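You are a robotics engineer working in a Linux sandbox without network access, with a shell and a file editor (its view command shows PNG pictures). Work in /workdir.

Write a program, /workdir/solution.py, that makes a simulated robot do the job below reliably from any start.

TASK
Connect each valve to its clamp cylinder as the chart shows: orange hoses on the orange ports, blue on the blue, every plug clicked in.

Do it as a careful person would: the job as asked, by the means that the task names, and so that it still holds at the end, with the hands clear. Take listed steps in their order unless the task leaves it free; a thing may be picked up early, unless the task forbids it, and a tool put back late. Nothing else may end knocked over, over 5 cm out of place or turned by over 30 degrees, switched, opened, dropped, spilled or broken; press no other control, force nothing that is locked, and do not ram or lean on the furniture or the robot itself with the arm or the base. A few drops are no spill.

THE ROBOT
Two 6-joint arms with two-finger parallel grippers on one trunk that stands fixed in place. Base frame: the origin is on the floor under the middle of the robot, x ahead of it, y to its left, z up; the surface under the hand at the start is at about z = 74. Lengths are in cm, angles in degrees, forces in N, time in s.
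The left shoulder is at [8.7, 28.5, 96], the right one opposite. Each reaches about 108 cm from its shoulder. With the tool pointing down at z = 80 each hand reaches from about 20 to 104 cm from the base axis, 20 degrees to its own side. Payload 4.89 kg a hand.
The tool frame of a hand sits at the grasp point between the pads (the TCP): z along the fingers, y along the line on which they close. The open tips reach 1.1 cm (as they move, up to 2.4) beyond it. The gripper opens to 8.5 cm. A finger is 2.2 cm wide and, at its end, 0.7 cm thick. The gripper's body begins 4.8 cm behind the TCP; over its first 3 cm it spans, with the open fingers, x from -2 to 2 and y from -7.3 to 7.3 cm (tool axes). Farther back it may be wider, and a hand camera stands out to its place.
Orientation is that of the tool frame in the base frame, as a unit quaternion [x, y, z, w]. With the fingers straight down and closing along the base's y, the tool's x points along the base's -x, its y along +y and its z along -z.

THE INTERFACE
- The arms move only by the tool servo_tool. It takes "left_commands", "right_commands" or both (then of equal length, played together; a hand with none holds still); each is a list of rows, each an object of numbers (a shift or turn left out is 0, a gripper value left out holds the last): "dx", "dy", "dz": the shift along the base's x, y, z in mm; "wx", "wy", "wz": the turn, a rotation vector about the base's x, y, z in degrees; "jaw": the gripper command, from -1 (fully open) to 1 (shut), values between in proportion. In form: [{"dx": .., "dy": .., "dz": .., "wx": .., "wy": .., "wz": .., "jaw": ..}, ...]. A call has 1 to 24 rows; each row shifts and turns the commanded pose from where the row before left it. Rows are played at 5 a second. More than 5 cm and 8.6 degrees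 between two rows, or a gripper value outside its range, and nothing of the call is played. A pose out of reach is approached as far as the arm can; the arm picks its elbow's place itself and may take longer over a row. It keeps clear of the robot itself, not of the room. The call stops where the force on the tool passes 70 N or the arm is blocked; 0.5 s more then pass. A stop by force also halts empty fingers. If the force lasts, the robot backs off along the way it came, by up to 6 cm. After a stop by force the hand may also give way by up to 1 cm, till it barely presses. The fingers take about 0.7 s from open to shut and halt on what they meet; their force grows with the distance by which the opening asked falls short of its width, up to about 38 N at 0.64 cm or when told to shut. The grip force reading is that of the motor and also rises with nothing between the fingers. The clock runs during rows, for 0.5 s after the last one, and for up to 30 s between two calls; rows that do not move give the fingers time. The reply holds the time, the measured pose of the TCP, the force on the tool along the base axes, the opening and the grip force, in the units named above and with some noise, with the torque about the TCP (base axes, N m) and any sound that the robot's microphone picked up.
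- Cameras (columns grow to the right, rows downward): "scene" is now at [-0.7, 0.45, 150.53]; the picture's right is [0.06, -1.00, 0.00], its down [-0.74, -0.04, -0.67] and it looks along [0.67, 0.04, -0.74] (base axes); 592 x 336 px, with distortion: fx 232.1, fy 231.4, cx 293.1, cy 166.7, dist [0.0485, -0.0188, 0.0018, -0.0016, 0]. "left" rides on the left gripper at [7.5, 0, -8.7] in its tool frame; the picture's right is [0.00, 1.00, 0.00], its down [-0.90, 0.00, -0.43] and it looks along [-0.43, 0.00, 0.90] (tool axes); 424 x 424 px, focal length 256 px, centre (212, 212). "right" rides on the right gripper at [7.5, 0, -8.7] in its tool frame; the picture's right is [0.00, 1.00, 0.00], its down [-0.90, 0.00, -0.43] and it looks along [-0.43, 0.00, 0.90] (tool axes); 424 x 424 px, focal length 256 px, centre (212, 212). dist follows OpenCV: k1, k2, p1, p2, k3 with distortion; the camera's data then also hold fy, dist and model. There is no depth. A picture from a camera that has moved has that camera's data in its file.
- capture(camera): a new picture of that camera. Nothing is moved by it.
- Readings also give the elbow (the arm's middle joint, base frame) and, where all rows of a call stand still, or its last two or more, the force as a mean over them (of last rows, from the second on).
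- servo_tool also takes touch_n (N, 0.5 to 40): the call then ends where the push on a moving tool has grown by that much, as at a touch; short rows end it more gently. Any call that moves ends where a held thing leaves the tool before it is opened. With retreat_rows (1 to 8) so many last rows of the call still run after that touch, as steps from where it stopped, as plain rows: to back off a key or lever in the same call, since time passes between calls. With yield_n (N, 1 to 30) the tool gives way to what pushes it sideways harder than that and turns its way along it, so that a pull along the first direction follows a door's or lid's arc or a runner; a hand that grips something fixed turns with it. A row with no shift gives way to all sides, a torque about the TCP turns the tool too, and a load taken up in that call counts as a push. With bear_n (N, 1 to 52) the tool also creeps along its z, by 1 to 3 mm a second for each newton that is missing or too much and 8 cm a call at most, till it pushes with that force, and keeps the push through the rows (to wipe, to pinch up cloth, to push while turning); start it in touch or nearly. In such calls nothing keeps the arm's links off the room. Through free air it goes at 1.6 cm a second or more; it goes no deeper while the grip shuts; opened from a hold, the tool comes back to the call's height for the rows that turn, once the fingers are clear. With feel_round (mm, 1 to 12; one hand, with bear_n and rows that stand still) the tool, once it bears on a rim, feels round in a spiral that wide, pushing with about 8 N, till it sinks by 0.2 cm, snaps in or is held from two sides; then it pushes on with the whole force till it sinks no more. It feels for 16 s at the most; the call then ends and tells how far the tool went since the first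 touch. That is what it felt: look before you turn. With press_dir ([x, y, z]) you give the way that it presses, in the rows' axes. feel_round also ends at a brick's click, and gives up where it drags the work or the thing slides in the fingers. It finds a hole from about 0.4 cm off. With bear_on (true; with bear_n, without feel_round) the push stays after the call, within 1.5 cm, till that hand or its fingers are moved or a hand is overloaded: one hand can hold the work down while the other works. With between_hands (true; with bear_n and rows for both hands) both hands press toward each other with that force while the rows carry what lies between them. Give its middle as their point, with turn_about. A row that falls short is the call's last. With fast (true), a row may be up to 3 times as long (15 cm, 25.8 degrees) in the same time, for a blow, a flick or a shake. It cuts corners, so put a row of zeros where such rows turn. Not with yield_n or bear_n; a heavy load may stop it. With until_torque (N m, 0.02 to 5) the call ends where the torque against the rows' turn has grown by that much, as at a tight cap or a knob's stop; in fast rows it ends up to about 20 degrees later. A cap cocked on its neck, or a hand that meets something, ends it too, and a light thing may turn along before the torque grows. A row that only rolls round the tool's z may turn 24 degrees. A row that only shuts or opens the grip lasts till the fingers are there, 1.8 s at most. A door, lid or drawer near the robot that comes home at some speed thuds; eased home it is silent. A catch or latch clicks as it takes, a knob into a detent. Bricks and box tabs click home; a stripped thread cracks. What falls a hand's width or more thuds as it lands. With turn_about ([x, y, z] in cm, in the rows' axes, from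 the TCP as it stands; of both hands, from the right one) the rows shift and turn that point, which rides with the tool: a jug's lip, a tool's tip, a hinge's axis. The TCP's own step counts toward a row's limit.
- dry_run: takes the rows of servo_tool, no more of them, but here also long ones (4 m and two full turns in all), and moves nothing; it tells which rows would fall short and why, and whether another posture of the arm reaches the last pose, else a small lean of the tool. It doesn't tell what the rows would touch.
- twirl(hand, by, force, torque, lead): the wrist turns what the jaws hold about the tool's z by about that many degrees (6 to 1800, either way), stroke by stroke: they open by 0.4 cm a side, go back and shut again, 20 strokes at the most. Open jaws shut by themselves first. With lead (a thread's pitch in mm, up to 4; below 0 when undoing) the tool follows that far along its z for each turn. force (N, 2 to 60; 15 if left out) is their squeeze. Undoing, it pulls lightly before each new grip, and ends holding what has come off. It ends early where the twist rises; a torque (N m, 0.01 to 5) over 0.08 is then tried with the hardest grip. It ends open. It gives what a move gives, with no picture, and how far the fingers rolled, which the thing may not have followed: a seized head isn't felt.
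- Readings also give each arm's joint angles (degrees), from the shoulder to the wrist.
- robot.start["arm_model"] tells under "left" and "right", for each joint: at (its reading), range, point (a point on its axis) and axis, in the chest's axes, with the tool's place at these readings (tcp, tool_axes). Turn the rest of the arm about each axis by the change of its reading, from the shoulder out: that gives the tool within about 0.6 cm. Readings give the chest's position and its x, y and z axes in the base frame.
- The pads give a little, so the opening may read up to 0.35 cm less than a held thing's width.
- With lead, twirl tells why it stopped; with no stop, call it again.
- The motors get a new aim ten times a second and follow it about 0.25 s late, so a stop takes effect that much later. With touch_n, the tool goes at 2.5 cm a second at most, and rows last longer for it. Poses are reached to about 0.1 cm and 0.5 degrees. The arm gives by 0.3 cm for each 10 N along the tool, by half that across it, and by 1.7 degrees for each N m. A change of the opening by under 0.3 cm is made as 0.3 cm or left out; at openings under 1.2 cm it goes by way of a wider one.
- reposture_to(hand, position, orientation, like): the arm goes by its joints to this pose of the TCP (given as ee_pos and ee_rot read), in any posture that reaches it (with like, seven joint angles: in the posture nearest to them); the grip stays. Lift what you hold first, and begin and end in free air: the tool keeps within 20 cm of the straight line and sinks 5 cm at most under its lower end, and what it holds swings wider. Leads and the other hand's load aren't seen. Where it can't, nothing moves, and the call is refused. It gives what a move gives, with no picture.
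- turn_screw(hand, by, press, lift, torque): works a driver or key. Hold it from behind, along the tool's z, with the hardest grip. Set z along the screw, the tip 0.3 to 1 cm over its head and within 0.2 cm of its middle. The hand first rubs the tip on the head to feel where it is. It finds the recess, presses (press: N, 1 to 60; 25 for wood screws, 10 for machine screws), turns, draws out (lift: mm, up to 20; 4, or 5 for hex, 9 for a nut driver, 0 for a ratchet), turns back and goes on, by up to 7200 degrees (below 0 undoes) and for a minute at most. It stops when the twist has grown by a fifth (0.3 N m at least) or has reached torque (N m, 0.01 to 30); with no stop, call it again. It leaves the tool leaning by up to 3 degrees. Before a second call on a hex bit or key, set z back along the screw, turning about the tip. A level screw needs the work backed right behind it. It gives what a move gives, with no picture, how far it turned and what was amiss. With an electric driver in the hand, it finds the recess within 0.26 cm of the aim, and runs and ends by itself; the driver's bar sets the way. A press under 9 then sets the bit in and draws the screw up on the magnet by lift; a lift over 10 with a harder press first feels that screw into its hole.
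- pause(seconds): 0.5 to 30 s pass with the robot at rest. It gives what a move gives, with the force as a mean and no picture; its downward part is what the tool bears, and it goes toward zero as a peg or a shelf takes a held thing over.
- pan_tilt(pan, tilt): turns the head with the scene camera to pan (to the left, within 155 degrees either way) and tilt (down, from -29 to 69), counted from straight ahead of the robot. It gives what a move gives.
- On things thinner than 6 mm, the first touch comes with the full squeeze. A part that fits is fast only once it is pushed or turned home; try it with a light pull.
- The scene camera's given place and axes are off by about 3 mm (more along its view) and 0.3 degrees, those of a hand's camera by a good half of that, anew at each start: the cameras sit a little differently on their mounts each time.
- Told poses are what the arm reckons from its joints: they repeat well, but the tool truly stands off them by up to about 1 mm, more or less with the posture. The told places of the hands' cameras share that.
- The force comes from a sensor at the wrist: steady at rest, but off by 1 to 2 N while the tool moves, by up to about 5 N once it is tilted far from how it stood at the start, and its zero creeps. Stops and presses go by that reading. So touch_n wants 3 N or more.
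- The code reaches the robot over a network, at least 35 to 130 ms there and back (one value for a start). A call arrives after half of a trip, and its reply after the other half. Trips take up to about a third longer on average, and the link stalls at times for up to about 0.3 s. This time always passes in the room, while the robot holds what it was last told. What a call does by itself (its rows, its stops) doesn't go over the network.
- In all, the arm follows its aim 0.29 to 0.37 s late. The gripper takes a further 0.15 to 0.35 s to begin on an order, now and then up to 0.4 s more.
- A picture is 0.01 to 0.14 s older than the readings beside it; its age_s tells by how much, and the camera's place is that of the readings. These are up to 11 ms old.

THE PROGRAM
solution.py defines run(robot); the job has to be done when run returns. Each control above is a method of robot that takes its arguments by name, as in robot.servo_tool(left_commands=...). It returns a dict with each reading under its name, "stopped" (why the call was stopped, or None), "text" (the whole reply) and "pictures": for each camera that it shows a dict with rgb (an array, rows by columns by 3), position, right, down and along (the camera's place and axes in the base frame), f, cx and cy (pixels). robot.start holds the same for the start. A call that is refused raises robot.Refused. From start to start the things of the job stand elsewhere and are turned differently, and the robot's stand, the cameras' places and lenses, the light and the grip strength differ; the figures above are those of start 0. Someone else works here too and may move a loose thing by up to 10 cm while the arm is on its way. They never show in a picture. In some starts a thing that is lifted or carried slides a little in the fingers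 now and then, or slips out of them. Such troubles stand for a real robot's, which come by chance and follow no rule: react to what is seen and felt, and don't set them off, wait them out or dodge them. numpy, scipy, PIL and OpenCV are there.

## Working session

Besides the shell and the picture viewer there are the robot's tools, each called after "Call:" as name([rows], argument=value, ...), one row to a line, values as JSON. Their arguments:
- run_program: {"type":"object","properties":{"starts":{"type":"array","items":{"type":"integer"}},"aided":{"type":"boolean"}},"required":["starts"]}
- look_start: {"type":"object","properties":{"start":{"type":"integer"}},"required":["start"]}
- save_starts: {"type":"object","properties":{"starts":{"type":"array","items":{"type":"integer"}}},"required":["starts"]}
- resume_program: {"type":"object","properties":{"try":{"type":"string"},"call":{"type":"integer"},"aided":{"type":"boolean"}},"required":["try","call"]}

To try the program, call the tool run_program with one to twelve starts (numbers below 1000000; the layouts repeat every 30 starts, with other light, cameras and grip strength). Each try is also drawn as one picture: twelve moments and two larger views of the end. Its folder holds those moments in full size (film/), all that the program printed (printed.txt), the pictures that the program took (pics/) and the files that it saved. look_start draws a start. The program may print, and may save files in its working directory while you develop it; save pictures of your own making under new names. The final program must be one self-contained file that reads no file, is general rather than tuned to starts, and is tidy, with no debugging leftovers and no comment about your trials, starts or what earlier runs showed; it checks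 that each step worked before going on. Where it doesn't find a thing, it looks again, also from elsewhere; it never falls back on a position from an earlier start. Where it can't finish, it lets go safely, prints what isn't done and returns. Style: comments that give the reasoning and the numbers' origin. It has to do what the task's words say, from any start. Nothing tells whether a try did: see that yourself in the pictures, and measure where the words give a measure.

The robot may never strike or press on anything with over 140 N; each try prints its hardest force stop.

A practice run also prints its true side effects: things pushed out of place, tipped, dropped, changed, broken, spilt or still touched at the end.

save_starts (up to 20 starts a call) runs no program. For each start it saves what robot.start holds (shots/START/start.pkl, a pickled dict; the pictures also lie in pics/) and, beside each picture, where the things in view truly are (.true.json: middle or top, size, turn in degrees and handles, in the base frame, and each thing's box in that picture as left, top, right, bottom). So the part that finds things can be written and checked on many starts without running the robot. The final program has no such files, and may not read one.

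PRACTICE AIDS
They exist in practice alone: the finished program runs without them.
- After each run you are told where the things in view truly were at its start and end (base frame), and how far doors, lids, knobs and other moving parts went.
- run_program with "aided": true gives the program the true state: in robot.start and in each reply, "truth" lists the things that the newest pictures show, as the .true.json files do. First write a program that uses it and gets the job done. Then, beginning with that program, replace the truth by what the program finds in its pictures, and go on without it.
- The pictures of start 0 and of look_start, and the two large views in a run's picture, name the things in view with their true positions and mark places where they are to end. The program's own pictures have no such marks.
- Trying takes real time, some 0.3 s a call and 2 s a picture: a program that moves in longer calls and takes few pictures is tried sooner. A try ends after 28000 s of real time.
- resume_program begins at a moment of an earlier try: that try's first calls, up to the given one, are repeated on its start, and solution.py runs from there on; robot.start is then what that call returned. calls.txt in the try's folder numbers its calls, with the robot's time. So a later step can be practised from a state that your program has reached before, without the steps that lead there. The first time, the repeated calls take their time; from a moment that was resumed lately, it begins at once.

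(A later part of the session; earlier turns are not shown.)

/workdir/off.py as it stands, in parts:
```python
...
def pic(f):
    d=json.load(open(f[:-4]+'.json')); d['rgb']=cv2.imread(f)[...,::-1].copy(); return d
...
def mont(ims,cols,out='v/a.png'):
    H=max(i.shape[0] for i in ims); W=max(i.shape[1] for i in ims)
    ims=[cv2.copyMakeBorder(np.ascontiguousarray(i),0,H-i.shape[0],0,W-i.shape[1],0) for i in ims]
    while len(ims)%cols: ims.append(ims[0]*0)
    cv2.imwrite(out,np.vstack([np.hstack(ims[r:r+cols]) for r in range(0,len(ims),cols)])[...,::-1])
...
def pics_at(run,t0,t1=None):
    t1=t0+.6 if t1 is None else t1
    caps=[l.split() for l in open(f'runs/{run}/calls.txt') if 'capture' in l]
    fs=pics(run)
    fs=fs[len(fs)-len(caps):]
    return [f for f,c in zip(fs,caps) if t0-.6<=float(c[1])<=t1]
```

Call:
run_program(starts=[75,76,77,78,85,87,88,89,98,94,83,81])

```text
start 75: the program ran to its end; ended at 845 s after 453 calls; force stops 0; side effects: none; picture: runs/046_start75/film.png
truly, at the start (base frame, cm): orange air hose middle [55.5, -38.2, 74.4]; orange hose plug middle [48.3, -29.6, 74.8], turned 26.0 degrees; orange hose plug middle [52.4, -27.2, 74.8], turned 28.0 degrees; blue air hose middle [32.5, 17.5, 74.4]; blue hose plug middle [36.5, 7.0, 74.8], turned -147.0 degrees; blue hose plug middle [40.4, 9.5, 74.8], turned -147.0 degrees; orange air hose middle [56.2, 30.7, 74.4]; orange hose plug middle [56.7, 19.5, 74.8], turned -166.0 degrees; orange hose plug middle [61.2, 20.6, 74.8], turned -166.0 degrees; blue air hose middle [59.8, -40.9, 75.1]; blue hose plug middle [60.8, -30.1, 74.8], turned 180.0 degrees; blue hose plug middle [64.8, -31.5, 74.9], turned 147.0 degrees; orange air hose middle [70.5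, -35.6, 74.4]; orange hose plug middle [67.8, -24.6, 74.8], turned 2.0 degrees; orange hose plug middle [72.4, -24.5, 74.8], turned 3.0 degrees; blue air hose middle [67.7, 32.7, 74.4]
truly, at the end (base frame, cm): orange air hose middle [69.7, -10.6, 90.1]; orange hose plug middle [74.9, -6.9, 80.1], turned -150.0 degrees; orange hose plug middle [65.8, -17.0, 80.1], turned -110.0 degrees; blue air hose middle [67.8, 2.7, 90.2]; blue hose plug middle [59.2, 7.0, 80.1], turned 118.0 degrees; blue hose plug middle [74.9, -3.1, 80.1], turned 165.0 degrees; orange air hose middle [71.4, -1.2, 90.1]; orange hose plug middle [74.9, 7.9, 80.1], turned 31.0 degrees; orange hose plug middle [65.8, -9.0, 80.1], turned 79.0 degrees; blue air hose middle [67.9, -3.5, 89.8]; blue hose plug middle [59.2, -9.0, 80.1], turned -13.0 degrees; blue hose plug middle [74.9, 4.3, 80.1], turned 46.0 degrees; orange air hose middle [70.4, 3.9, 91.0]; orange hose plug middle [74.9, 0.5, 80.1], turned 164.0 degrees; orange hose plug middle [65.8, 7.0, 80.1], turned 135.0 degrees; blue air hose middle [67.4, -9.0, 89.5]
The chart shows V1 to C3, V2 to C1, V3 to C4, V4 to C2
All eight hoses are on, every plug clicked in.
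done 8 sounds []

start 76: the program ran to its end; ended at 840 s after 442 calls; force stops 0; side effects: none; picture: runs/046_start76/film.png
truly, at the start (base frame, cm): orange air hose middle [57.8, -27.2, 74.4]; orange hose plug middle [55.5, -16.3, 74.8], turned 0.0 degrees; orange hose plug middle [60.1, -16.2, 74.8], turned 0.0 degrees; blue air hose middle [64.4, 33.2, 74.4]; blue hose plug middle [63.6, 22.0, 74.8], turned -172.0 degrees; blue hose plug middle [68.2, 22.6, 74.8], turned -172.0 degrees; orange air hose middle [78.7, 31.4, 74.4]; orange hose plug middle [73.3, 21.6, 74.8], turned 164.0 degrees; orange hose plug middle [77.7, 20.2, 74.8], turned 162.0 degrees; blue air hose middle [75.8, -39.0, 74.7]; blue hose plug middle [71.5, -29.0, 75.0], turned -151.0 degrees; blue hose plug middle [75.3, -28.3, 74.8], turned 177.0 degrees; orange air hose middle [83.1, -31.7, 74.4]; orange hose plug middle [82.0, -20.5, 74.8], turned -6.0 degrees; orange hose plug middle [86.5, -20.9, 74.8], turned -6.0 degrees; blue air hose middle [80.9, 36.4, 74.7]
truly, at the end (base frame, cm): orange air hose middle [85.8, -2.0, 90.4]; orange hose plug middle [89.9, -9.3, 80.1], turned 164.0 degrees; orange hose plug middle [80.8, 4.0, 80.1], turned 176.0 degrees; blue air hose middle [83.5, 1.5, 89.8]; blue hose plug middle [89.9, 9.3, 80.1], turned 15.0 degrees; blue hose plug middle [74.3, -4.0, 80.1], turned 47.0 degrees; orange air hose middle [85.3, -5.5, 90.5]; orange hose plug middle [89.9, -1.9, 80.1], turned -3.0 degrees; orange hose plug middle [80.9, -12.0, 80.2], turned 75.0 degrees; blue air hose middle [81.9, -5.0, 89.5]; blue hose plug middle [74.2, 4.0, 80.1], turned -27.0 degrees; blue hose plug middle [89.9, -12.9, 80.1],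 turned -38.0 degrees; orange air hose middle [84.7, 8.4, 90.9]; orange hose plug middle [89.9, 5.5, 80.1], turned 134.0 degrees; orange hose plug middle [80.8, 12.0, 80.1], turned 134.0 degrees; blue air hose middle [81.7, 5.8, 90.1]
The chart shows V1 to C3, V2 to C1, V3 to C4, V4 to C2
All eight hoses are on, every plug clicked in.
done 8 sounds []

start 77: the program ran to its end; ended at 987 s after 556 calls; force stops 0; side effects: none; picture: runs/046_start77/film.png
truly, at the start (base frame, cm): orange air hose middle [45.4, -33.6, 74.4]; orange hose plug middle [49.1, -23.0, 74.8], turned -31.0 degrees; orange hose plug middle [53.1, -25.4, 74.8], turned -31.0 degrees; blue air hose middle [43.3, 28.8, 74.4]; blue hose plug middle [45.2, 17.7, 74.8], turned -158.0 degrees; blue hose plug middle [49.5, 19.5, 74.8], turned -158.0 degrees; orange air hose middle [66.8, 32.5, 74.4]; orange hose plug middle [61.9, 23.1, 74.8], turned 152.0 degrees; orange hose plug middle [66.0, 21.0, 74.8], turned 152.0 degrees; blue air hose middle [60.2, -35.6, 74.4]; blue hose plug middle [62.1, -24.5, 74.8], turned -22.0 degrees; blue hose plug middle [66.4, -26.2, 74.8], turned -21.0 degrees; orange air hose middle [75.9, -33.8, 74.4]; orange hose plug middle [71.6, -23.4, 74.8], turned 11.0 degrees; orange hose plug middle [76.1, -22.6, 74.8], turned 11.0 degrees; blue air hose middle [72.9, 38.6, 74.4]
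truly, at the end (base frame, cm): orange air hose middle [74.8, -2.6, 90.6]; orange hose plug middle [70.8, 4.0, 80.1], turned -40.0 degrees; orange hose plug middle [79.9, -9.3, 80.1], turned -88.0 degrees; blue air hose middle [73.0, 1.6, 89.8]; blue hose plug middle [79.9, 9.2, 80.2], turned 16.0 degrees; blue hose plug middle [64.2, -4.0, 80.1], turned 65.0 degrees; orange air hose middle [75.8, 5.7, 89.9]; orange hose plug middle [79.9, 5.5, 80.1], turned -45.0 degrees; orange hose plug middle [70.8, 12.0, 80.1], turned 45.0 degrees; blue air hose middle [71.3, 5.8, 90.0]; blue hose plug middle [79.9, 1.9, 80.1], turned 134.0 degrees; blue hose plug middle [64.2, 12.0, 80.1], turned 163.0 degrees; orange air hose middle [74.5, -5.3, 90.5]; orange hose plug middle [79.9, -1.9, 80.1], turned -164.0 degrees; orange hose plug middle [70.8, -12.0, 80.1], turned -94.0 degrees; blue air hose middle [71.8, -5.2, 89.4]
The chart shows V1 to C3, V2 to C1, V3 to C4, V4 to C2
Trouble: the plug did not click in
All eight hoses are on, every plug clicked in.
done 8 sounds []

start 78: the program ran to its end; ended at 854 s after 445 calls; force stops 0; side effects: none; picture: runs/046_start78/film.png
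truly, at the start (base frame, cm): orange air hose middle [58.1, -23.0, 74.4]; orange hose plug middle [52.6, -13.2, 74.8], turned 18.0 degrees; orange hose plug middle [57.0, -11.8, 74.8], turned 18.0 degrees; blue air hose middle [46.0, 22.3, 74.4]; blue hose plug middle [47.4, 11.2, 74.8], turned -161.0 degrees; blue hose plug middle [51.8, 12.7, 74.8], turned -161.0 degrees; orange air hose middle [59.2, 30.5, 74.4]; orange hose plug middle [62.5, 19.8, 74.8], turned -151.0 degrees; orange hose plug middle [66.6, 22.0, 74.8], turned -151.0 degrees; blue air hose middle [67.2, -30.9, 74.4]; blue hose plug middle [67.6, -19.7, 74.8], turned -13.0 degrees; blue hose plug middle [72.0, -20.7, 74.8], turned -13.0 degrees; orange air hose middle [77.9, -39.0, 74.4]; orange hose plug middle [77.2, -27.8, 74.8], turned -9.0 degrees; orange hose plug middle [81.8, -28.5, 74.8], turned -8.0 degrees; blue air hose middle [70.8, 30.6, 74.4]
truly, at the end (base frame, cm): orange air hose middle [80.4, -2.1, 90.5]; orange hose plug middle [84.9, -9.3, 80.1], turned 179.0 degrees; orange hose plug middle [75.8, 4.0, 80.1], turned 179.0 degrees; blue air hose middle [77.0, 6.8, 90.3]; blue hose plug middle [69.3, 11.9, 80.2], turned 177.0 degrees; blue hose plug middle [84.9, 1.9, 80.1], turned 135.0 degrees; orange air hose middle [81.3, 3.8, 90.1]; orange hose plug middle [84.9, 12.9, 80.1], turned 31.0 degrees; orange hose plug middle [75.8, -4.0, 80.1], turned 75.0 degrees; blue air hose middle [77.2, -3.9, 89.5]; blue hose plug middle [84.9, -12.8, 80.1], turned 150.0 degrees; blue hose plug middle [69.2, 4.0, 80.1], turned 160.0 degrees; orange air hose middle [83.0, 9.7, 85.9]; orange hose plug middle [84.9, 5.5, 80.1], turned 135.0 degrees; orange hose plug middle [75.8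, 12.0, 80.1], turned 99.0 degrees; blue air hose middle [78.1, 1.6, 89.8]
The chart shows V1 to C3, V2 to C1, V3 to C4, V4 to C2
All eight hoses are on, every plug clicked in.
done 8 sounds []

start 85: the program ran to its end; ended at 841 s after 435 calls; force stops 0; side effects: none; picture: runs/046_start85/film.png
truly, at the start (base frame, cm): orange air hose middle [50.9, -39.0, 74.8]; orange hose plug middle [49.8, -28.3, 75.0], turned -168.0 degrees; orange hose plug middle [54.3, -28.8, 74.8], turned 156.0 degrees; blue air hose middle [47.9, 29.0, 74.4]; blue hose plug middle [49.9, 17.9, 74.8], turned -158.0 degrees; blue hose plug middle [54.1, 19.6, 74.8], turned -158.0 degrees; orange air hose middle [62.6, 31.6, 74.4]; orange hose plug middle [63.6, 20.4, 74.8], turned -163.0 degrees; orange hose plug middle [68.0, 21.7, 74.8], turned -163.0 degrees; blue air hose middle [59.3, -30.9, 74.4]; blue hose plug middle [58.2, -19.9, 74.8], turned -7.0 degrees; blue hose plug middle [62.8, -20.1, 74.8], turned -8.0 degrees; orange air hose middle [74.1, -33.0, 74.8]; orange hose plug middle [69.5, -22.8, 74.8], turned 13.0 degrees; orange hose plug middle [73.0, -21.9, 74.8], turned 17.0 degrees; blue air hose middle [73.7, 34.7, 74.4]
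truly, at the end (base frame, cm): orange air hose middle [75.6, -2.5, 90.5]; orange hose plug middle [70.8, 4.0, 80.1], turned -15.0 degrees; orange hose plug middle [79.9, -9.3, 80.1], turned -10.0 degrees; blue air hose middle [73.5, 1.4, 89.7]; blue hose plug middle [79.9, 9.3, 80.1], turned 16.0 degrees; blue hose plug middle [64.2, -4.0, 80.1], turned 64.0 degrees; orange air hose middle [75.7, -5.7, 90.5]; orange hose plug middle [79.9, -1.9, 80.1], turned 15.0 degrees; orange hose plug middle [70.8, -12.0, 80.1], turned 75.0 degrees; blue air hose middle [71.2, -8.9, 90.3]; blue hose plug middle [79.9, -5.5, 80.1], turned -165.0 degrees; blue hose plug middle [64.2, -12.0, 80.1], turned -168.0 degrees; orange air hose middle [74.7, 8.5, 90.9]; orange hose plug middle [79.9, 5.5, 80.1], turned 137.0 degrees; orange hose plug middle [70.8, 12.0, 80.1], turned 135.0 degrees; blue air hose middle [72.3, -4.9, 89.5]
The chart shows V1 to C3, V2 to C1, V3 to C4, V4 to C2
All eight hoses are on, every plug clicked in.
done 8 sounds []

start 87: the program ran to its end; ended at 1270 s after 673 calls; force stops 0; side effects: none; picture: runs/046_start87/film.png
truly, at the start (base frame, cm): orange air hose middle [39.4, -13.3, 74.4]; orange hose plug middle [36.8, -2.4, 74.8], turned 2.0 degrees; orange hose plug middle [41.4, -2.3, 74.8], turned 2.0 degrees; blue air hose middle [43.4, 40.5, 74.4]; blue hose plug middle [41.4, 29.5, 74.8], turned -178.0 degrees; blue hose plug middle [46.0, 29.6, 74.8], turned -178.0 degrees; orange air hose middle [59.6, 41.9, 74.4]; orange hose plug middle [58.5, 30.7, 74.8], turned -174.0 degrees; orange hose plug middle [63.0, 31.2, 74.8], turned -174.0 degrees; blue air hose middle [64.7, -26.3, 74.4]; blue hose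 plug middle [57.4, -17.7, 74.8], turned 28.0 degrees; blue hose plug middle [61.5, -15.5, 74.8], turned 28.0 degrees; orange air hose middle [71.2, -21.2, 74.8]; orange hose plug middle [66.9, -10.6, 74.8], turned 12.0 degrees; orange hose plug middle [71.5, -10.1, 74.8], turned 12.0 degrees; blue air hose middle [67.6, 45.7, 74.7]
truly, at the end (base frame, cm): orange air hose middle [69.3, 17.7, 90.7]; orange hose plug middle [74.9, 15.5, 80.1], turned 135.0 degrees; orange hose plug middle [65.8, 22.0, 80.1], turned 162.0 degrees; blue air hose middle [68.3, 11.6, 89.8]; blue hose plug middle [74.9, 19.3, 80.1], turned 15.0 degrees; blue hose plug middle [59.2, 6.0, 80.1], turned 44.0 degrees; orange air hose middle [70.7, 3.5, 89.1]; orange hose plug middle [65.8, -2.0, 80.1], turned 75.0 degrees; orange hose plug middle [74.9, 8.1, 80.1], turned 108.0 degrees; blue air hose middle [67.1, 17.0, 90.2]; blue hose plug middle [74.9, 11.9, 80.1], turned 134.0 degrees; blue hose plug middle [59.2, 22.0, 80.1], turned 147.0 degrees; orange air hose middle [69.9, 7.2, 90.5]; orange hose plug middle [65.8, 14.0, 80.1], turned -43.0 degrees; orange hose plug middle [74.9, 0.7, 80.1], turned 0.0 degrees; blue air hose middle [67.2, 5.5, 89.6]
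The chart shows V1 to C3, V2 to C1, V3 to C4, V4 to C2
Trouble: the plug is not where it should be
Trouble: the plug is not where it should be
All eight hoses are on, every plug clicked in.
done 8 sounds []

start 88: the program ran to its end; ended at 1893 s after 1200 calls; force stops 0; side effects: none; picture: runs/046_start88/film.png
truly, at the start (base frame, cm): orange air hose middle [40.9, -30.5, 74.4]; orange hose plug middle [42.3, -19.4, 74.8], turned -19.0 degrees; orange hose plug middle [46.7, -20.9, 74.8], turned -19.0 degrees; blue air hose middle [49.6, 32.2, 74.4]; blue hose plug middle [43.9, 22.7, 74.8], turned 162.0 degrees; blue hose plug middle [47.8, 21.1, 74.8], turned 160.0 degrees; orange air hose middle [67.9, 30.7, 75.2]; orange hose plug middle [61.1, 22.2, 74.9], turned -47.0 degrees; orange hose plug middle [63.2, 21.1, 74.9], turned -18.0 degrees; blue air hose middle [51.1, -31.8, 74.4]; blue hose plug middle [52.1, -20.6, 74.8], turned -17.0 degrees; blue hose plug middle [56.5, -22.0, 74.8], turned -17.0 degrees; orange air hose middle [59.8, -32.5, 74.4]; orange hose plug middle [61.1, -21.3, 74.8], turned -19.0 degrees; orange hose plug middle [65.5, -22.8, 74.8], turned -18.0 degrees; blue air hose middle [70.8, 30.9, 74.4]
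truly, at the end (base frame, cm): orange air hose middle [70.3, -5.3, 90.4]; orange hose plug middle [65.8, -12.0, 80.1], turned 77.0 degrees; orange hose plug middle [74.9, -1.9, 80.1], turned 19.0 degrees; blue air hose middle [68.4, 1.5, 89.7]; blue hose plug middle [74.9, 9.3, 80.1], turned 16.0 degrees; blue hose plug middle [59.2, -4.0, 80.1], turned 62.0 degrees; orange air hose middle [70.5, -2.3, 90.5]; orange hose plug middle [74.9, -9.3, 80.1], turned -91.0 degrees; orange hose plug middle [65.8, 4.0, 80.1], turned -90.0 degrees; blue air hose middle [65.9, -8.4, 90.3]; blue hose plug middle [74.9, -5.5, 80.1], turned -165.0 degrees; blue hose plug middle [59.2, -12.0, 80.1], turned -167.0 degrees; orange air hose middle [69.4, 8.3, 90.8]; orange hose plug middle [74.9, 5.5, 80.1], turned 135.0 degrees; orange hose plug middle [65.8, 12.0, 80.1], turned 161.0 degrees; blue air hose middle [66.9, -4.7, 89.5]
The chart shows V1 to C3, V2 to C1, V3 to C4, V4 to C2
Trouble: the hose is not where it should be
Trouble: the plug is not where it should be
Trouble: the plug is not where it should be
All eight hoses are on, every plug clicked in.
done 8 sounds []

start 89: the program ran to its end; ended at 1024 s after 545 calls; force stops 0; side effects: none; picture: runs/046_start89/film.png
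truly, at the start (base frame, cm): orange air hose middle [65.3, -29.5, 74.4]; orange hose plug middle [56.0, -22.9, 74.8], turned 42.0 degrees; orange hose plug middle [60.9, -18.9, 74.8], turned 35.0 degrees; blue air hose middle [54.3, 34.1, 74.4]; blue hose plug middle [49.3, 24.0, 74.8], turned 165.0 degrees; blue hose plug middle [53.7, 22.9, 74.8], turned 165.0 degrees; orange air hose middle [65.1, 41.3, 74.4]; orange hose plug middle [61.5, 30.6, 74.8], turned 173.0 degrees; orange hose plug middle [66.1, 30.1, 74.8], turned 173.0 degrees; blue air hose middle [68.0, -8.7, 78.6]; blue hose plug middle [70.0, -19.7, 75.0], turned 21.0 degrees; blue hose plug middle [77.7, -14.7, 75.2], turned 37.0 degrees; orange air hose middle [84.1, -30.2, 74.4]; orange hose plug middle [77.7, -21.0, 74.8], turned 23.0 degrees; orange hose plug middle [81.9, -19.2, 74.8], turned 23.0 degrees; blue air hose middle [84.1, 40.5, 74.4]
truly, at the end (base frame, cm): orange air hose middle [79.8, 2.8, 90.4]; orange hose plug middle [84.9, -4.3, 80.1], turned 180.0 degrees; orange hose plug middle [75.8, 9.0, 80.1], turned 179.0 degrees; blue air hose middle [77.1, 9.8, 89.9]; blue hose plug middle [84.9, 6.9, 80.1], turned -8.0 degrees; blue hose plug middle [69.3, 17.0, 80.2], turned 45.0 degrees; orange air hose middle [81.0, 9.5, 90.1]; orange hose plug middle [84.9, 17.9, 80.1], turned 31.0 degrees; orange hose plug middle [75.8, 1.0, 80.1], turned 76.0 degrees; blue air hose middle [77.6, 7.6, 89.7]; blue hose plug middle [84.9, 14.3, 80.1], turned -130.0 degrees; blue hose plug middle [69.2, 1.0, 80.1], turned -128.0 degrees; orange air hose middle [79.5, -0.8, 90.6]; orange hose plug middle [84.9, 3.1, 80.1], turned 180.0 degrees; orange hose plug middle [75.8, -7.0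, 80.1], turned -109.0 degrees; blue air hose middle [77.3, -6.1, 89.9]
The chart shows V1 to C3, V2 to C1, V3 to C4, V4 to C2
Trouble: the plug is not where it should be
All eight hoses are on, every plug clicked in.
done 8 sounds []

start 98: the program ran to its end; ended at 1341 s after 733 calls; force stops 0; side effects: none; picture: runs/046_start98/film.png
truly, at the start (base frame, cm): orange air hose middle [51.0, -43.3, 74.4]; orange hose plug middle [45.5, -33.4, 74.8], turned 17.0 degrees; orange hose plug middle [49.9, -32.1, 74.8], turned 17.0 degrees; blue air hose middle [59.2, 27.1, 74.7]; blue hose plug middle [51.9, 18.6, 74.8], turned 151.0 degrees; blue hose plug middle [55.5, 16.6, 74.9], turned 148.0 degrees; orange air hose middle [62.4, 24.0, 76.2]; orange hose plug middle [62.9, 13.2, 74.8], turned -164.0 degrees; orange hose plug middle [66.8, 14.0, 75.0], turned 115.0 degrees; blue air hose middle [64.7, -43.7, 74.6]; blue hose plug middle [61.6, -32.8, 74.8], turned 6.0 degrees; blue hose plug middle [64.3, -32.9, 74.9], turned 16.0 degrees; orange air hose middle [70.2, -42.1, 74.7]; orange hose plug middle [71.0, -31.3, 74.8], turned -17.0 degrees; orange hose plug middle [74.1, -31.5, 74.8], turned -10.0 degrees; blue air hose middle [72.6, 21.3, 74.4]
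truly, at the end (base frame, cm): orange air hose middle [74.8, -1.5, 90.9]; orange hose plug middle [79.9, -4.5, 80.1], turned 135.0 degrees; orange hose plug middle [70.8, 2.0, 80.1], turned 134.0 degrees; blue air hose middle [71.2, -17.7, 90.3]; blue hose plug middle [64.2, -22.0, 80.1], turned -148.0 degrees; blue hose plug middle [79.9, -15.5, 80.1], turned -142.0 degrees; orange air hose middle [72.5, -14.7, 87.7]; orange hose plug middle [70.8, -22.0, 80.1], turned 66.0 degrees; orange hose plug middle [79.9, -11.9, 80.1], turned -14.0 degrees; blue air hose middle [72.3, -14.2, 89.5]; blue hose plug middle [64.2, -6.0, 80.1], turned -15.0 degrees; blue hose plug middle [79.9, -22.9, 80.1], turned -70.0 degrees; orange air hose middle [75.2, -12.5, 90.5]; orange hose plug middle [79.9, -19.3, 80.1], turned 53.0 degrees; orange hose plug middle [70.8, -6.0, 80.1], turned 138.0 degrees; blue air hose middle [73.5, -8.0, 89.7]
The chart shows V1 to C3, V2 to C1, V3 to C4, V4 to C2
Trouble: the plug is not where it should be
Trouble: the plug is not where it should be
Trouble: the plug did not click in
Trouble: the plug is not where it should be
All eight hoses are on, every plug clicked in.
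done 8 sounds []

start 94: the program ran to its end; ended at 1056 s after 578 calls; force stops 0; side effects: none; picture: runs/046_start94/film.png
truly, at the start (base frame, cm): orange air hose middle [49.0, -33.9, 74.4]; orange hose plug middle [50.0, -22.7, 74.8], turned -17.0 degrees; orange hose plug middle [54.4, -24.0, 74.8], turned -17.0 degrees; blue air hose middle [52.4, 20.0, 74.4]; blue hose plug middle [46.2, 10.6, 74.8], turned 158.0 degrees; blue hose plug middle [50.5, 8.9, 74.8], turned 158.0 degrees; orange air hose middle [69.6, 26.3, 74.4]; orange hose plug middle [64.2, 16.5, 74.8], turned 163.0 degrees; orange hose plug middle [68.6, 15.1, 74.8], turned 163.0 degrees; blue air hose middle [67.3, -37.4, 74.4]; blue hose plug middle [64.6, -26.5, 74.8], turned 2.0 degrees; blue hose plug middle [69.2, -26.3, 74.8], turned 2.0 degrees; orange air hose middle [81.3, -36.0, 74.7]; orange hose plug middle [78.3, -25.1, 74.8], turned 5.0 degrees; orange hose plug middle [81.8, -25.1, 74.9], turned 10.0 degrees; blue air hose middle [78.0, 29.9, 74.4]
truly, at the end (base frame, cm): orange air hose middle [79.4, 2.3, 90.6]; orange hose plug middle [84.9, 0.5, 80.1], turned 135.0 degrees; orange hose plug middle [75.8, 7.0, 80.1], turned 129.0 degrees; blue air hose middle [78.3, -3.4, 89.8]; blue hose plug middle [84.9, 4.3, 80.1], turned 16.0 degrees; blue hose plug middle [69.2, -9.0, 80.1], turned 42.0 degrees; orange air hose middle [81.5, -1.2, 90.0]; orange hose plug middle [84.9, 7.9, 80.1], turned 30.0 degrees; orange hose plug middle [75.8, -9.0, 80.1], turned 75.0 degrees; blue air hose middle [76.9, 1.9, 90.2]; blue hose plug middle [84.9, -3.1, 80.1], turned 135.0 degrees; blue hose plug middle [69.2, 7.0, 80.1], turned 174.0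 degrees; orange air hose middle [81.1, -6.9, 90.5]; orange hose plug middle [84.9, -14.3, 80.1], turned 59.0 degrees; orange hose plug middle [75.8, -1.0, 80.1], turned 149.0 degrees; blue air hose middle [76.2, -13.8, 90.3]
The chart shows V1 to C3, V2 to C1, V3 to C4, V4 to C2
Trouble: the plug is not where it should be
Trouble: the plug did not click in
All eight hoses are on, every plug clicked in.
done 8 sounds []

start 83: the program ran to its end; ended at 1017 s after 572 calls; force stops 0; side effects: none; picture: runs/046_start83/film.png
truly, at the start (base frame, cm): orange air hose middle [54.9, -38.1, 74.4]; orange hose plug middle [54.4, -26.9, 74.8], turned -9.0 degrees; orange hose plug middle [59.0, -27.6, 74.8], turned -9.0 degrees; blue air hose middle [48.1, 25.9, 74.4]; blue hose plug middle [48.2, 14.7, 74.8], turned -167.0 degrees; blue hose plug middle [52.7, 15.7, 74.8], turned -167.0 degrees; orange air hose middle [67.0, 27.7, 74.4]; orange hose plug middle [68.2, 16.6, 74.8], turned -162.0 degrees; orange hose plug middle [72.6, 18.0, 74.8], turned -162.0 degrees; blue air hose middle [67.9, -38.5, 74.4]; blue hose plug middle [68.7, -27.3, 74.8], turned -16.0 degrees; blue hose plug middle [73.1, -28.6, 74.8], turned -16.0 degrees; orange air hose middle [79.6, -37.6, 74.4]; orange hose plug middle [77.8, -26.5, 74.8], turned -3.0 degrees; orange hose plug middle [82.4, -26.7, 74.8], turned -3.0 degrees; blue air hose middle [78.5, 32.5, 74.4]
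truly, at the end (base frame, cm): orange air hose middle [81.6, -6.8, 90.4]; orange hose plug middle [84.9, -14.3, 80.1], turned 61.0 degrees; orange hose plug middle [75.8, -1.0, 80.1], turned 133.0 degrees; blue air hose middle [78.2, -3.8, 89.7]; blue hose plug middle [84.9, 4.2, 80.1], turned 15.0 degrees; blue hose plug middle [69.2, -9.0, 80.1], turned 54.0 degrees; orange air hose middle [81.6, -1.2, 90.0]; orange hose plug middle [84.9, 7.9, 80.1], turned 57.0 degrees; orange hose plug middle [75.8, -9.0, 80.1], turned 87.0 degrees; blue air hose middle [77.0, -10.1, 89.4]; blue hose plug middle [84.9, -17.9, 80.1], turned 98.0 degrees; blue hose plug middle [69.3, -1.0, 80.1], turned 157.0 degrees; orange air hose middle [80.3, -10.7, 90.7]; orange hose plug middle [84.9, -6.9, 80.1], turned -167.0 degrees; orange hose plug middle [75.9, -17.0, 80.2], turned -106.0 degrees; blue air hose middle [77.3, -15.9, 90.0]
The chart shows V1 to C3, V2 to C1, V3 to C4, V4 to C2
Trouble: the plug did not click in
Trouble: the plug is not where it should be
All eight hoses are on, every plug clicked in.
done 8 sounds []

start 81: the program ran to its end; ended at 1054 s after 535 calls; force stops 0; side effects: none; picture: runs/046_start81/film.png
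truly, at the start (base frame, cm): orange air hose middle [45.7, -25.4, 74.4]; orange hose plug middle [47.9, -14.4, 74.8], turned -23.0 degrees; orange hose plug middle [52.2, -16.2, 74.8], turned -23.0 degrees; blue air hose middle [56.1, 28.3, 74.4]; blue hose plug middle [47.5, 21.1, 74.8], turned 142.0 degrees; blue hose plug middle [51.1, 18.2, 74.8], turned 142.0 degrees; orange air hose middle [64.8, 34.7, 74.4]; orange hose plug middle [61.8, 24.0, 74.8], turned 175.0 degrees; orange hose plug middle [64.9, 23.5, 74.8], turned 171.0 degrees; blue air hose middle [63.4, -34.7, 74.4]; blue hose plug middle [62.2, -23.5, 74.8], turned -6.0 degrees; blue hose plug middle [66.8, -24.0, 74.8], turned -6.0 degrees; orange air hose middle [71.9, -35.2, 74.4]; orange hose plug middle [71.2, -24.0, 74.8], turned -8.0 degrees; orange hose plug middle [75.7, -24.6, 74.8], turned -8.0 degrees; blue air hose middle [77.3, 38.7, 74.8]
truly, at the end (base frame, cm): orange air hose middle [74.3, -5.5, 90.5]; orange hose plug middle [79.9, -1.9, 80.1], turned -166.0 degrees; orange hose plug middle [70.8, -12.0, 80.1], turned -106.0 degrees; blue air hose middle [73.0, 2.1, 89.8]; blue hose plug middle [79.9, 9.3, 80.1], turned 15.0 degrees; blue hose plug middle [64.2, -4.0, 80.1], turned 62.0 degrees; orange air hose middle [75.5, 5.9, 90.0]; orange hose plug middle [79.9, 5.5, 80.1], turned -53.0 degrees; orange hose plug middle [70.8, 12.0, 80.2], turned 45.0 degrees; blue air hose middle [71.7, -8.0, 90.0]; blue hose plug middle [79.9, -5.5, 80.1], turned -164.0 degrees; blue hose plug middle [64.2, -12.0, 80.1], turned -166.0 degrees; orange air hose middle [75.8, 3.8, 90.1]; orange hose plug middle [79.9, 12.8, 80.1], turned -150.0 degrees; orange hose plug middle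 [70.8, -4.0, 80.1], turned 165.0 degrees; blue air hose middle [71.6, -5.5, 89.4]
The chart shows V1 to C3, V2 to C1, V3 to C4, V4 to C2
Trouble: the plug is not where it should be
Trouble: the plug is not where it should be
All eight hoses are on, every plug clicked in.
done 8 sounds []
```

```bash
cd /workdir; cp -r src src_046; for r in runs/046_start*; do echo $r $(grep -c duck_out $r/log.txt) $(grep -c thud $r/log.txt) $(grep -c "| pop" $r/log.txt); grep INSPECT $r/log.txt; done; grep -h -E "touch_n': 10.*stopped|duck_out" runs/046_start*/log.txt | cut -c1-170; ./lf 046_start88 0 2000 150 | grep -v -E "SEAT|plug_in|hover| t19| t30|bear_n|t10|let_go|grip|t5" | head -150
```

```text
runs/046_start75 0 0 0
 845.4   INSPECT unseen set() [0 0 0 0 0 0 0 0 0 0 0 0 0 0 0 0] [5 5 5 6 7 4 6 5 7 7 5 7 4 7 6 7]
runs/046_start76 0 0 0
 840.3   INSPECT unseen set() [0 0 0 0 0 0 0 0 0 0 0 0 0 0 0 0] [6 5 7 7 5 5 7 5 7 7 5 7 6 7 6 7]
runs/046_start77 0 0 1
 638.2   INSPECT unseen set() [0 0 0 0 0 7 8 5 0 0 8 6 0 0 0 6] [7 7 8 8 6 0 0 0 7 7 0 0 6 8 7 0]
 987.5   INSPECT unseen set() [0 0 0 0 0 0 0 0 0 0 0 0 0 0 0 0] [7 7 8 7 4 6 6 6 7 6 5 8 5 7 6 7]
runs/046_start78 0 0 0
 853.8   INSPECT unseen set() [0 0 0 0 0 0 0 0 0 0 0 0 0 0 0 0] [6 6 6 7 5 3 7 5 6 6 5 7 5 5 6 6]
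runs/046_start81 0 0 0
1054.2   INSPECT unseen set() [0 0 0 0 0 0 0 0 0 0 0 0 0 0 0 0] [6 6 7 6 4 4 5 5 6 7 4 7 5 6 6 6]
runs/046_start83 0 0 0
1017.1   INSPECT unseen set() [0 0 0 0 0 0 0 0 0 0 0 0 0 0 0 0] [7 6 7 5 7 5 6 5 7 6 5 8 5 7 7 8]
runs/046_start85 0 0 0
 841.4   INSPECT unseen set() [0 0 0 0 0 0 0 0 0 0 0 0 0 0 0 0] [6 6 7 8 6 5 7 5 7 7 5 8 5 8 5 7]
runs/046_start87 0 0 0
1269.7   INSPECT unseen set() [0 0 0 0 0 0 0 0 0 0 0 0 0 0 0 0] [6 7 6 8 5 7 7 3 7 8 4 8 5 8 5 8]
runs/046_start88 0 0 0
1892.9   INSPECT unseen set() [0 0 0 0 0 0 0 0 0 0 0 0 0 0 0 0] [5 7 6 7 5 5 7 5 8 7 5 8 6 7 5 6]
runs/046_start89 0 0 0
1024.3   INSPECT unseen set() [0 0 0 0 0 0 0 0 0 0 0 0 0 0 0 0] [5 7 7 7 5 7 5 6 6 7 5 8 5 8 7 7]
runs/046_start94 0 0 0
1056.0   INSPECT unseen set() [0 0 0 0 0 0 0 0 0 0 0 0 0 0 0 0] [7 6 7 7 5 5 7 3 8 6 5 7 6 6 7 7]
runs/046_start98 0 0 0
1340.7   INSPECT unseen set() [0 0 0 0 0 0 0 0 0 0 0 0 0 0 0 0] [6 6 6 6 7 6 8 6 7 6 5 8 6 8 6 7]
 44.9 pick 
 44.9 search 
 44.9 -> (Pick(0.1,Loose(Plug[ 60.91 -21.84 74.8 ][0.32 0.95 0.01],0,side1,w1,x0),right,Grasp(0.0,slant36,[-0.57 0. 1.89],2.7)),[2])
 69.8 hand_over 
 69.8 -> ((270,180,135,0.13),[1],Plug[38.14 -0.05 86. ][ 0.16 -0. -0.99])
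 88.6 connect 
 130.8 left wig | None | snap F [ 4.2 -2.3 31.2] tip [-9.07 12.08 -1.63]
 158.6 pick 
 158.6 search 
 158.6 -> (Pick(0.1,Loose(Plug[ 76.05 -27.63 74.79][0.09 1. 0. ],1,side1,w1,x0),right,Grasp(0.0,slant36,[-0.57 0. 1.89],3.2)),[2])
 183.1 hand_over 
 183.1 -> ((270,180,135,0.13),[1],Plug[38.14 -0.05 86. ][ 0.16 -0. -0.99])
 201.7 connect 
 267.4 pick 
 267.4 search 
 267.4 -> (Pick(0.1,Loose(Plug[44.05 22.96 74.8 ][-0.33 -0.94 -0.01],1,side-1,w1,x0),left,Grasp(0.0,slant36,[-0.57 0. 1.89],2.9)),[2])
 290.0 hand_over 
 290.0 -> ((135,225,225,0.13),[1],Plug[39.25 3.29 86. ][ 0.11 0.11 -0.99])
 308.2 connect 
 367.5 pick 
 367.5 search 
 367.5 -> (Pick(0.1,Loose(Plug[75.92 27.04 74.8 ][ 0.05 -1. 0.01],0,side-1,w1,x0),left,Grasp(0.0,slant36,[-0.57 0. 1.89],2.3)),[2])
 391.9 hand_over 
 391.9 -> ((135,225,225,0.15),[1],Plug[39.25 3.29 86. ][ 0.11 0.11 -0.99])
 410.6 connect 
 457.4 pick 
 457.4 search 
 457.4 -> (Pick(3.5,Loose(Plug[ 42.08 -19.75 74.79][0.32 0.95 0.01],0,side1,w1,x0),left,Grasp(3.3,slant70,[-0.19 0. 1.94],3.2)),[2])
 484.1 hand_over 
 484.1 -> ((90,360,270,0.12),[1],Plug[45.64 -0.05 86. ][-0.16 0. -0.99])
 504.4 hand_over 
 504.4 -> ((270,180,90,0.12),[2],Plug[38.14 -0.05 86. ][ 0.16 -0. -0.99])
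 524.5 connect 
 576.4 pick 
 576.4 search 
 576.4 -> (Pick(0.1,Loose(Plug[ 51.95 -21.09 74.79][ 0.27 0.96 -0. ],1,side1,w1,x0),right,Grasp(0.0,slant36,[-0.57 0. 1.89],3.2)),[2])
 600.0 hand_over 
 600.0 -> ((270,180,135,0.14),[1],Plug[38.14 -0.05 86. ][ 0.16 -0. -0.99])
 618.6 connect 
 658.7 left wig | None | snap F [ 8.5 4.7 29.7] tip [-15.64 -11.96 -1.63]
 681.6 pick 
 681.6 search 
 730.0 -> (Pick(13.3,Loose(Plug[61.62 22.29 74.79][-0.74 -0.68 0. ],0,side1,w1,x1),left,Grasp(13.6,slant70,[-1.13 -0. 1.6 ],2.1)),[12])
 730.0 draw_out 
 733.0 TROUBLE in draw_out : the hose is not where it should be
 733.0 recover 
 742.6 pick 
 742.6 search 
 791.0 -> (Pick(13.2,Loose(Plug[61.62 22.28 74.79][-0.74 -0.67 0.02],0,side1,w1,x1),left,Grasp(13.5,slant70,[-1.13 -0. 1.6 ],2.1)),[12])
 791.0 draw_out 
 822.0 -> True
 822.0 pick 
 822.0 search 
 870.3 -> (Pick(10.8,Loose(Plug[56.1 18.78 74.8 ][ 0.77 -0.63 0.01],0,side-1,w0,x0),left,Grasp(9.5,slant42,[-0.5 0. 1.97],2.1)),[12])
 870.3 draw_out 
 904.0 -> True
 904.0 pick 
 904.0 search 
 904.0 -> (Pick(1.8,Loose(Plug[69.31 29.38 74.8 ][ 0.47 -0.88 0.01],0,side-1,w1,x0),left,Grasp(0.0,slant36,[-0.57 0. 1.89],3.2)),[2])
 928.4 hand_over 
 928.4 -> ((135,225,225,0.34),[1],Plug[39.25 3.29 86. ][ 0.11 0.11 -0.99])
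 947.0 connect 
 995.1 pick 
 995.1 search 
1042.6 -> (Pick(12.6,Loose(Plug[40.06 37.31 74.81][ 0.33 -0.94 0.01],1,side-1,w1,x0),left,Grasp(11.8,slant70,[-1.13 -0. 1.6 ],2.1)),[12])
1042.6 draw_out 
1075.7 -> True
1075.7 pick 
1075.7 search 
1123.7 -> (Pick(14.8,Loose(Plug[74.63 32.55 74.8 ][ 0.37 -0.93 -0.01],1,side-1,w1,x0),left,Grasp(14.1,slant70,[-1.13 -0. 1.6 ],2.1)),[12])
1123.7 draw_out 
1155.2 -> True
1155.2 pick 
1155.2 search 
1202.4 -> (Pick(10.2,Loose(Plug[36.45 32.36 74.8 ][-0.25 -0.97 -0.01],1,side-1,w0,x0),left,Grasp(8.4,slant36,[-0.57 0. 1.89],2.1)),[12])
1202.4 draw_out 
1234.5 -> True
1234.5 pick 
1234.5 search 
1282.0 -> (Pick(11.7,Loose(Plug[70.71 34.14 74.79][-0.09 -1. 0.01],1,side1,w0,x0),left,Grasp(9.3,slant36,[-0.57 0. 1.89],2.1)),[12])
1282.0 draw_out 
1313.3 -> True
1313.3 pick 
1313.3 search 
1360.8 -> (Pick(11.1,Loose(Plug[38.12 30.98 74.79][-0.07 -1. -0.01],1,side-1,w0,x0),left,Grasp(9.1,slant36,[-0.57 0. 1.89],2.1)),[12])
1360.8 draw_out 
1392.5 -> True
1392.5 pick 
1392.5 search 
1440.6 -> (Pick(11.0,Loose(Plug[69.69 37. 74.8 ][ 0.23 -0.97 -0. ],1,side-1,w0,x0),left,Grasp(8.3,slant42,[-0.5 0. 1.97],2.1)),[12])
1440.6 draw_out 
1472.5 -> True
1472.5 pick 
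1472.5 search 
1520.8 -> (Pick(16.6,Loose(Plug[40.96 30.6 74.79][-0.09 -1. 0.01],1,side1,w0,x0),left,Grasp(13.4,slant36,[-0.57 0. 1.89],2.1)),[12])
1520.8 draw_out 
1552.8 -> True
1552.8 pick 
1552.8 search 
1599.2 -> (None,[12])
1599.2 draw_out 
1631.3 -> True
1631.3 pick 
1631.3 search 
1637.9 -> (Pick(7.7,Loose(Plug[39.2 38.18 74.78][ 0.04 -1. -0. ],1,side-1,w0,x0),left,Grasp(0.0,slant36,[-0.57 0. 1.89],3.2)),[3])
1643.2 TROUBLE in take : the plug is not where it should be
1643.2 recover 
1652.2 pick 
1652.2 search 
1699.9 -> (Pick(11.0,Loose(Plug[39.13 37.06 74.8 ][ 0.04 -1. -0.01],1,side-1,w0,x0),left,Grasp(0.1,slant42,[-0.5 0. 1.97],3.2)),[12])
1712.1 TROUBLE in take : the plug is not where it should be
1712.1 recover 
1721.4 pick 
1721.4 search 
1769.0 -> (Pick(9.9,Loose(Plug[34.82 37.25 74.8 ][ 0.05 -1. 0. ],1,side-1,w0,x0),left,Grasp(1.6,slant36,[-0.57 0. 1.89],2.1)),[12])
1792.5 hand_over 
1792.5 -> ((135,225,225,0.73),[1],Plug[39.25 3.29 86. ][ 0.11 0.11 -0.99])
1810.8 connect 
1853.8 inspect False
1892.9 INSPECT unseen set() [0 0 0 0 0 0 0 0 0 0 0 0 0 0 0 0] [5 7 6 7 5 5 7 5 8 7 5 8 6 7 5 6]
1892.9 recover 
1892.9 free_hands 
```

View /workdir/runs/046_start88/film.png

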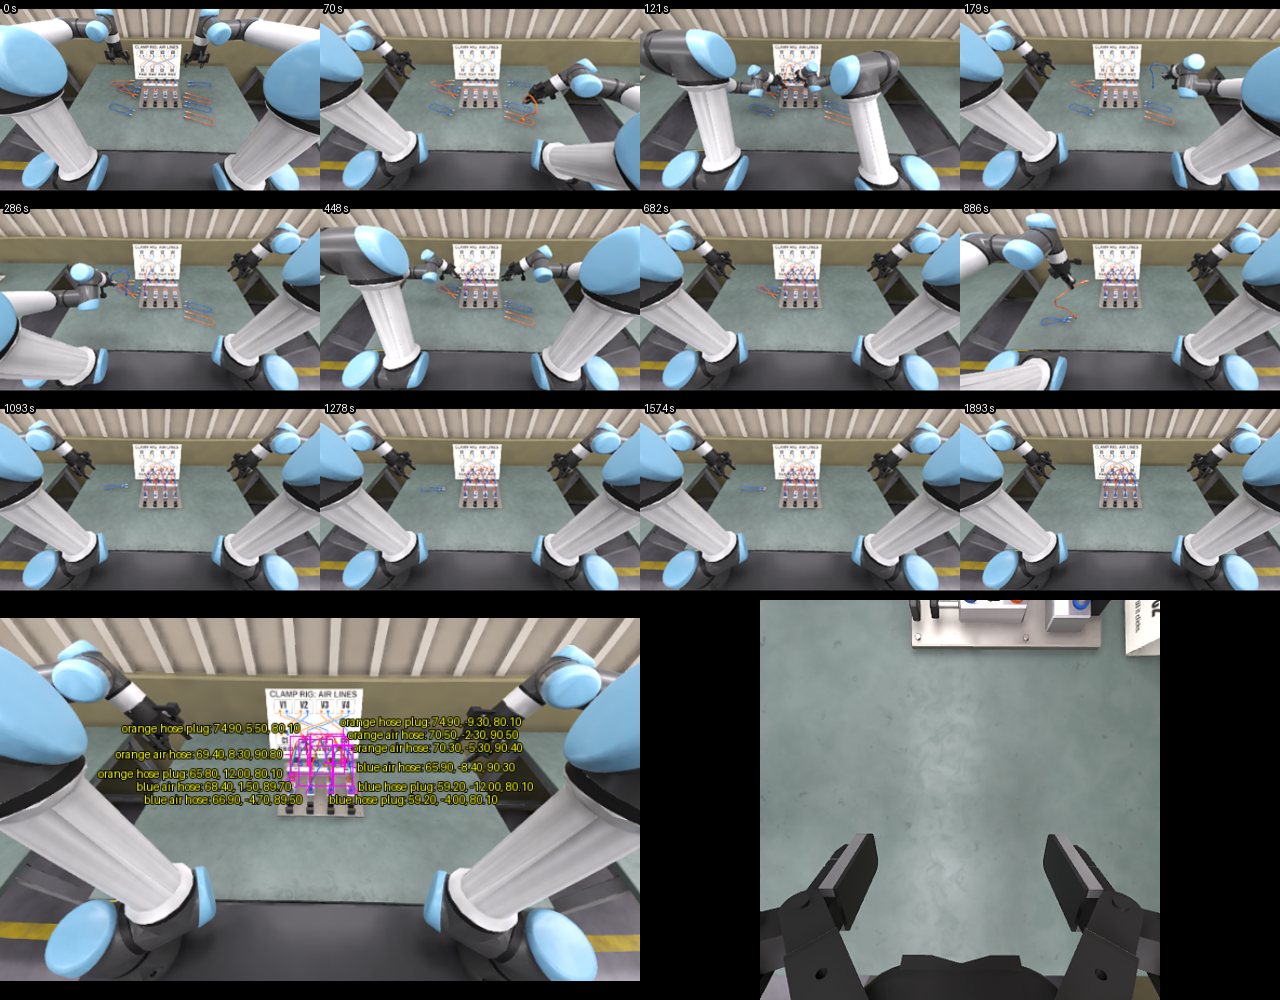

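```bash
cd /workdir; python -c "
from off import *
from solution import *
ims=[]
for t in (681.6,822,904,995.1,1075.7,1155.2,1234.5,1313.3,1392.5,1472.5,1552.8,1631.3):
    f=[f for f in pics_at('046_start88',t) if 'left' in f][0]
    ims.append(pic(f)['rgb'][:320])
mont(ims,4)
"
```

```text
(no output)
```

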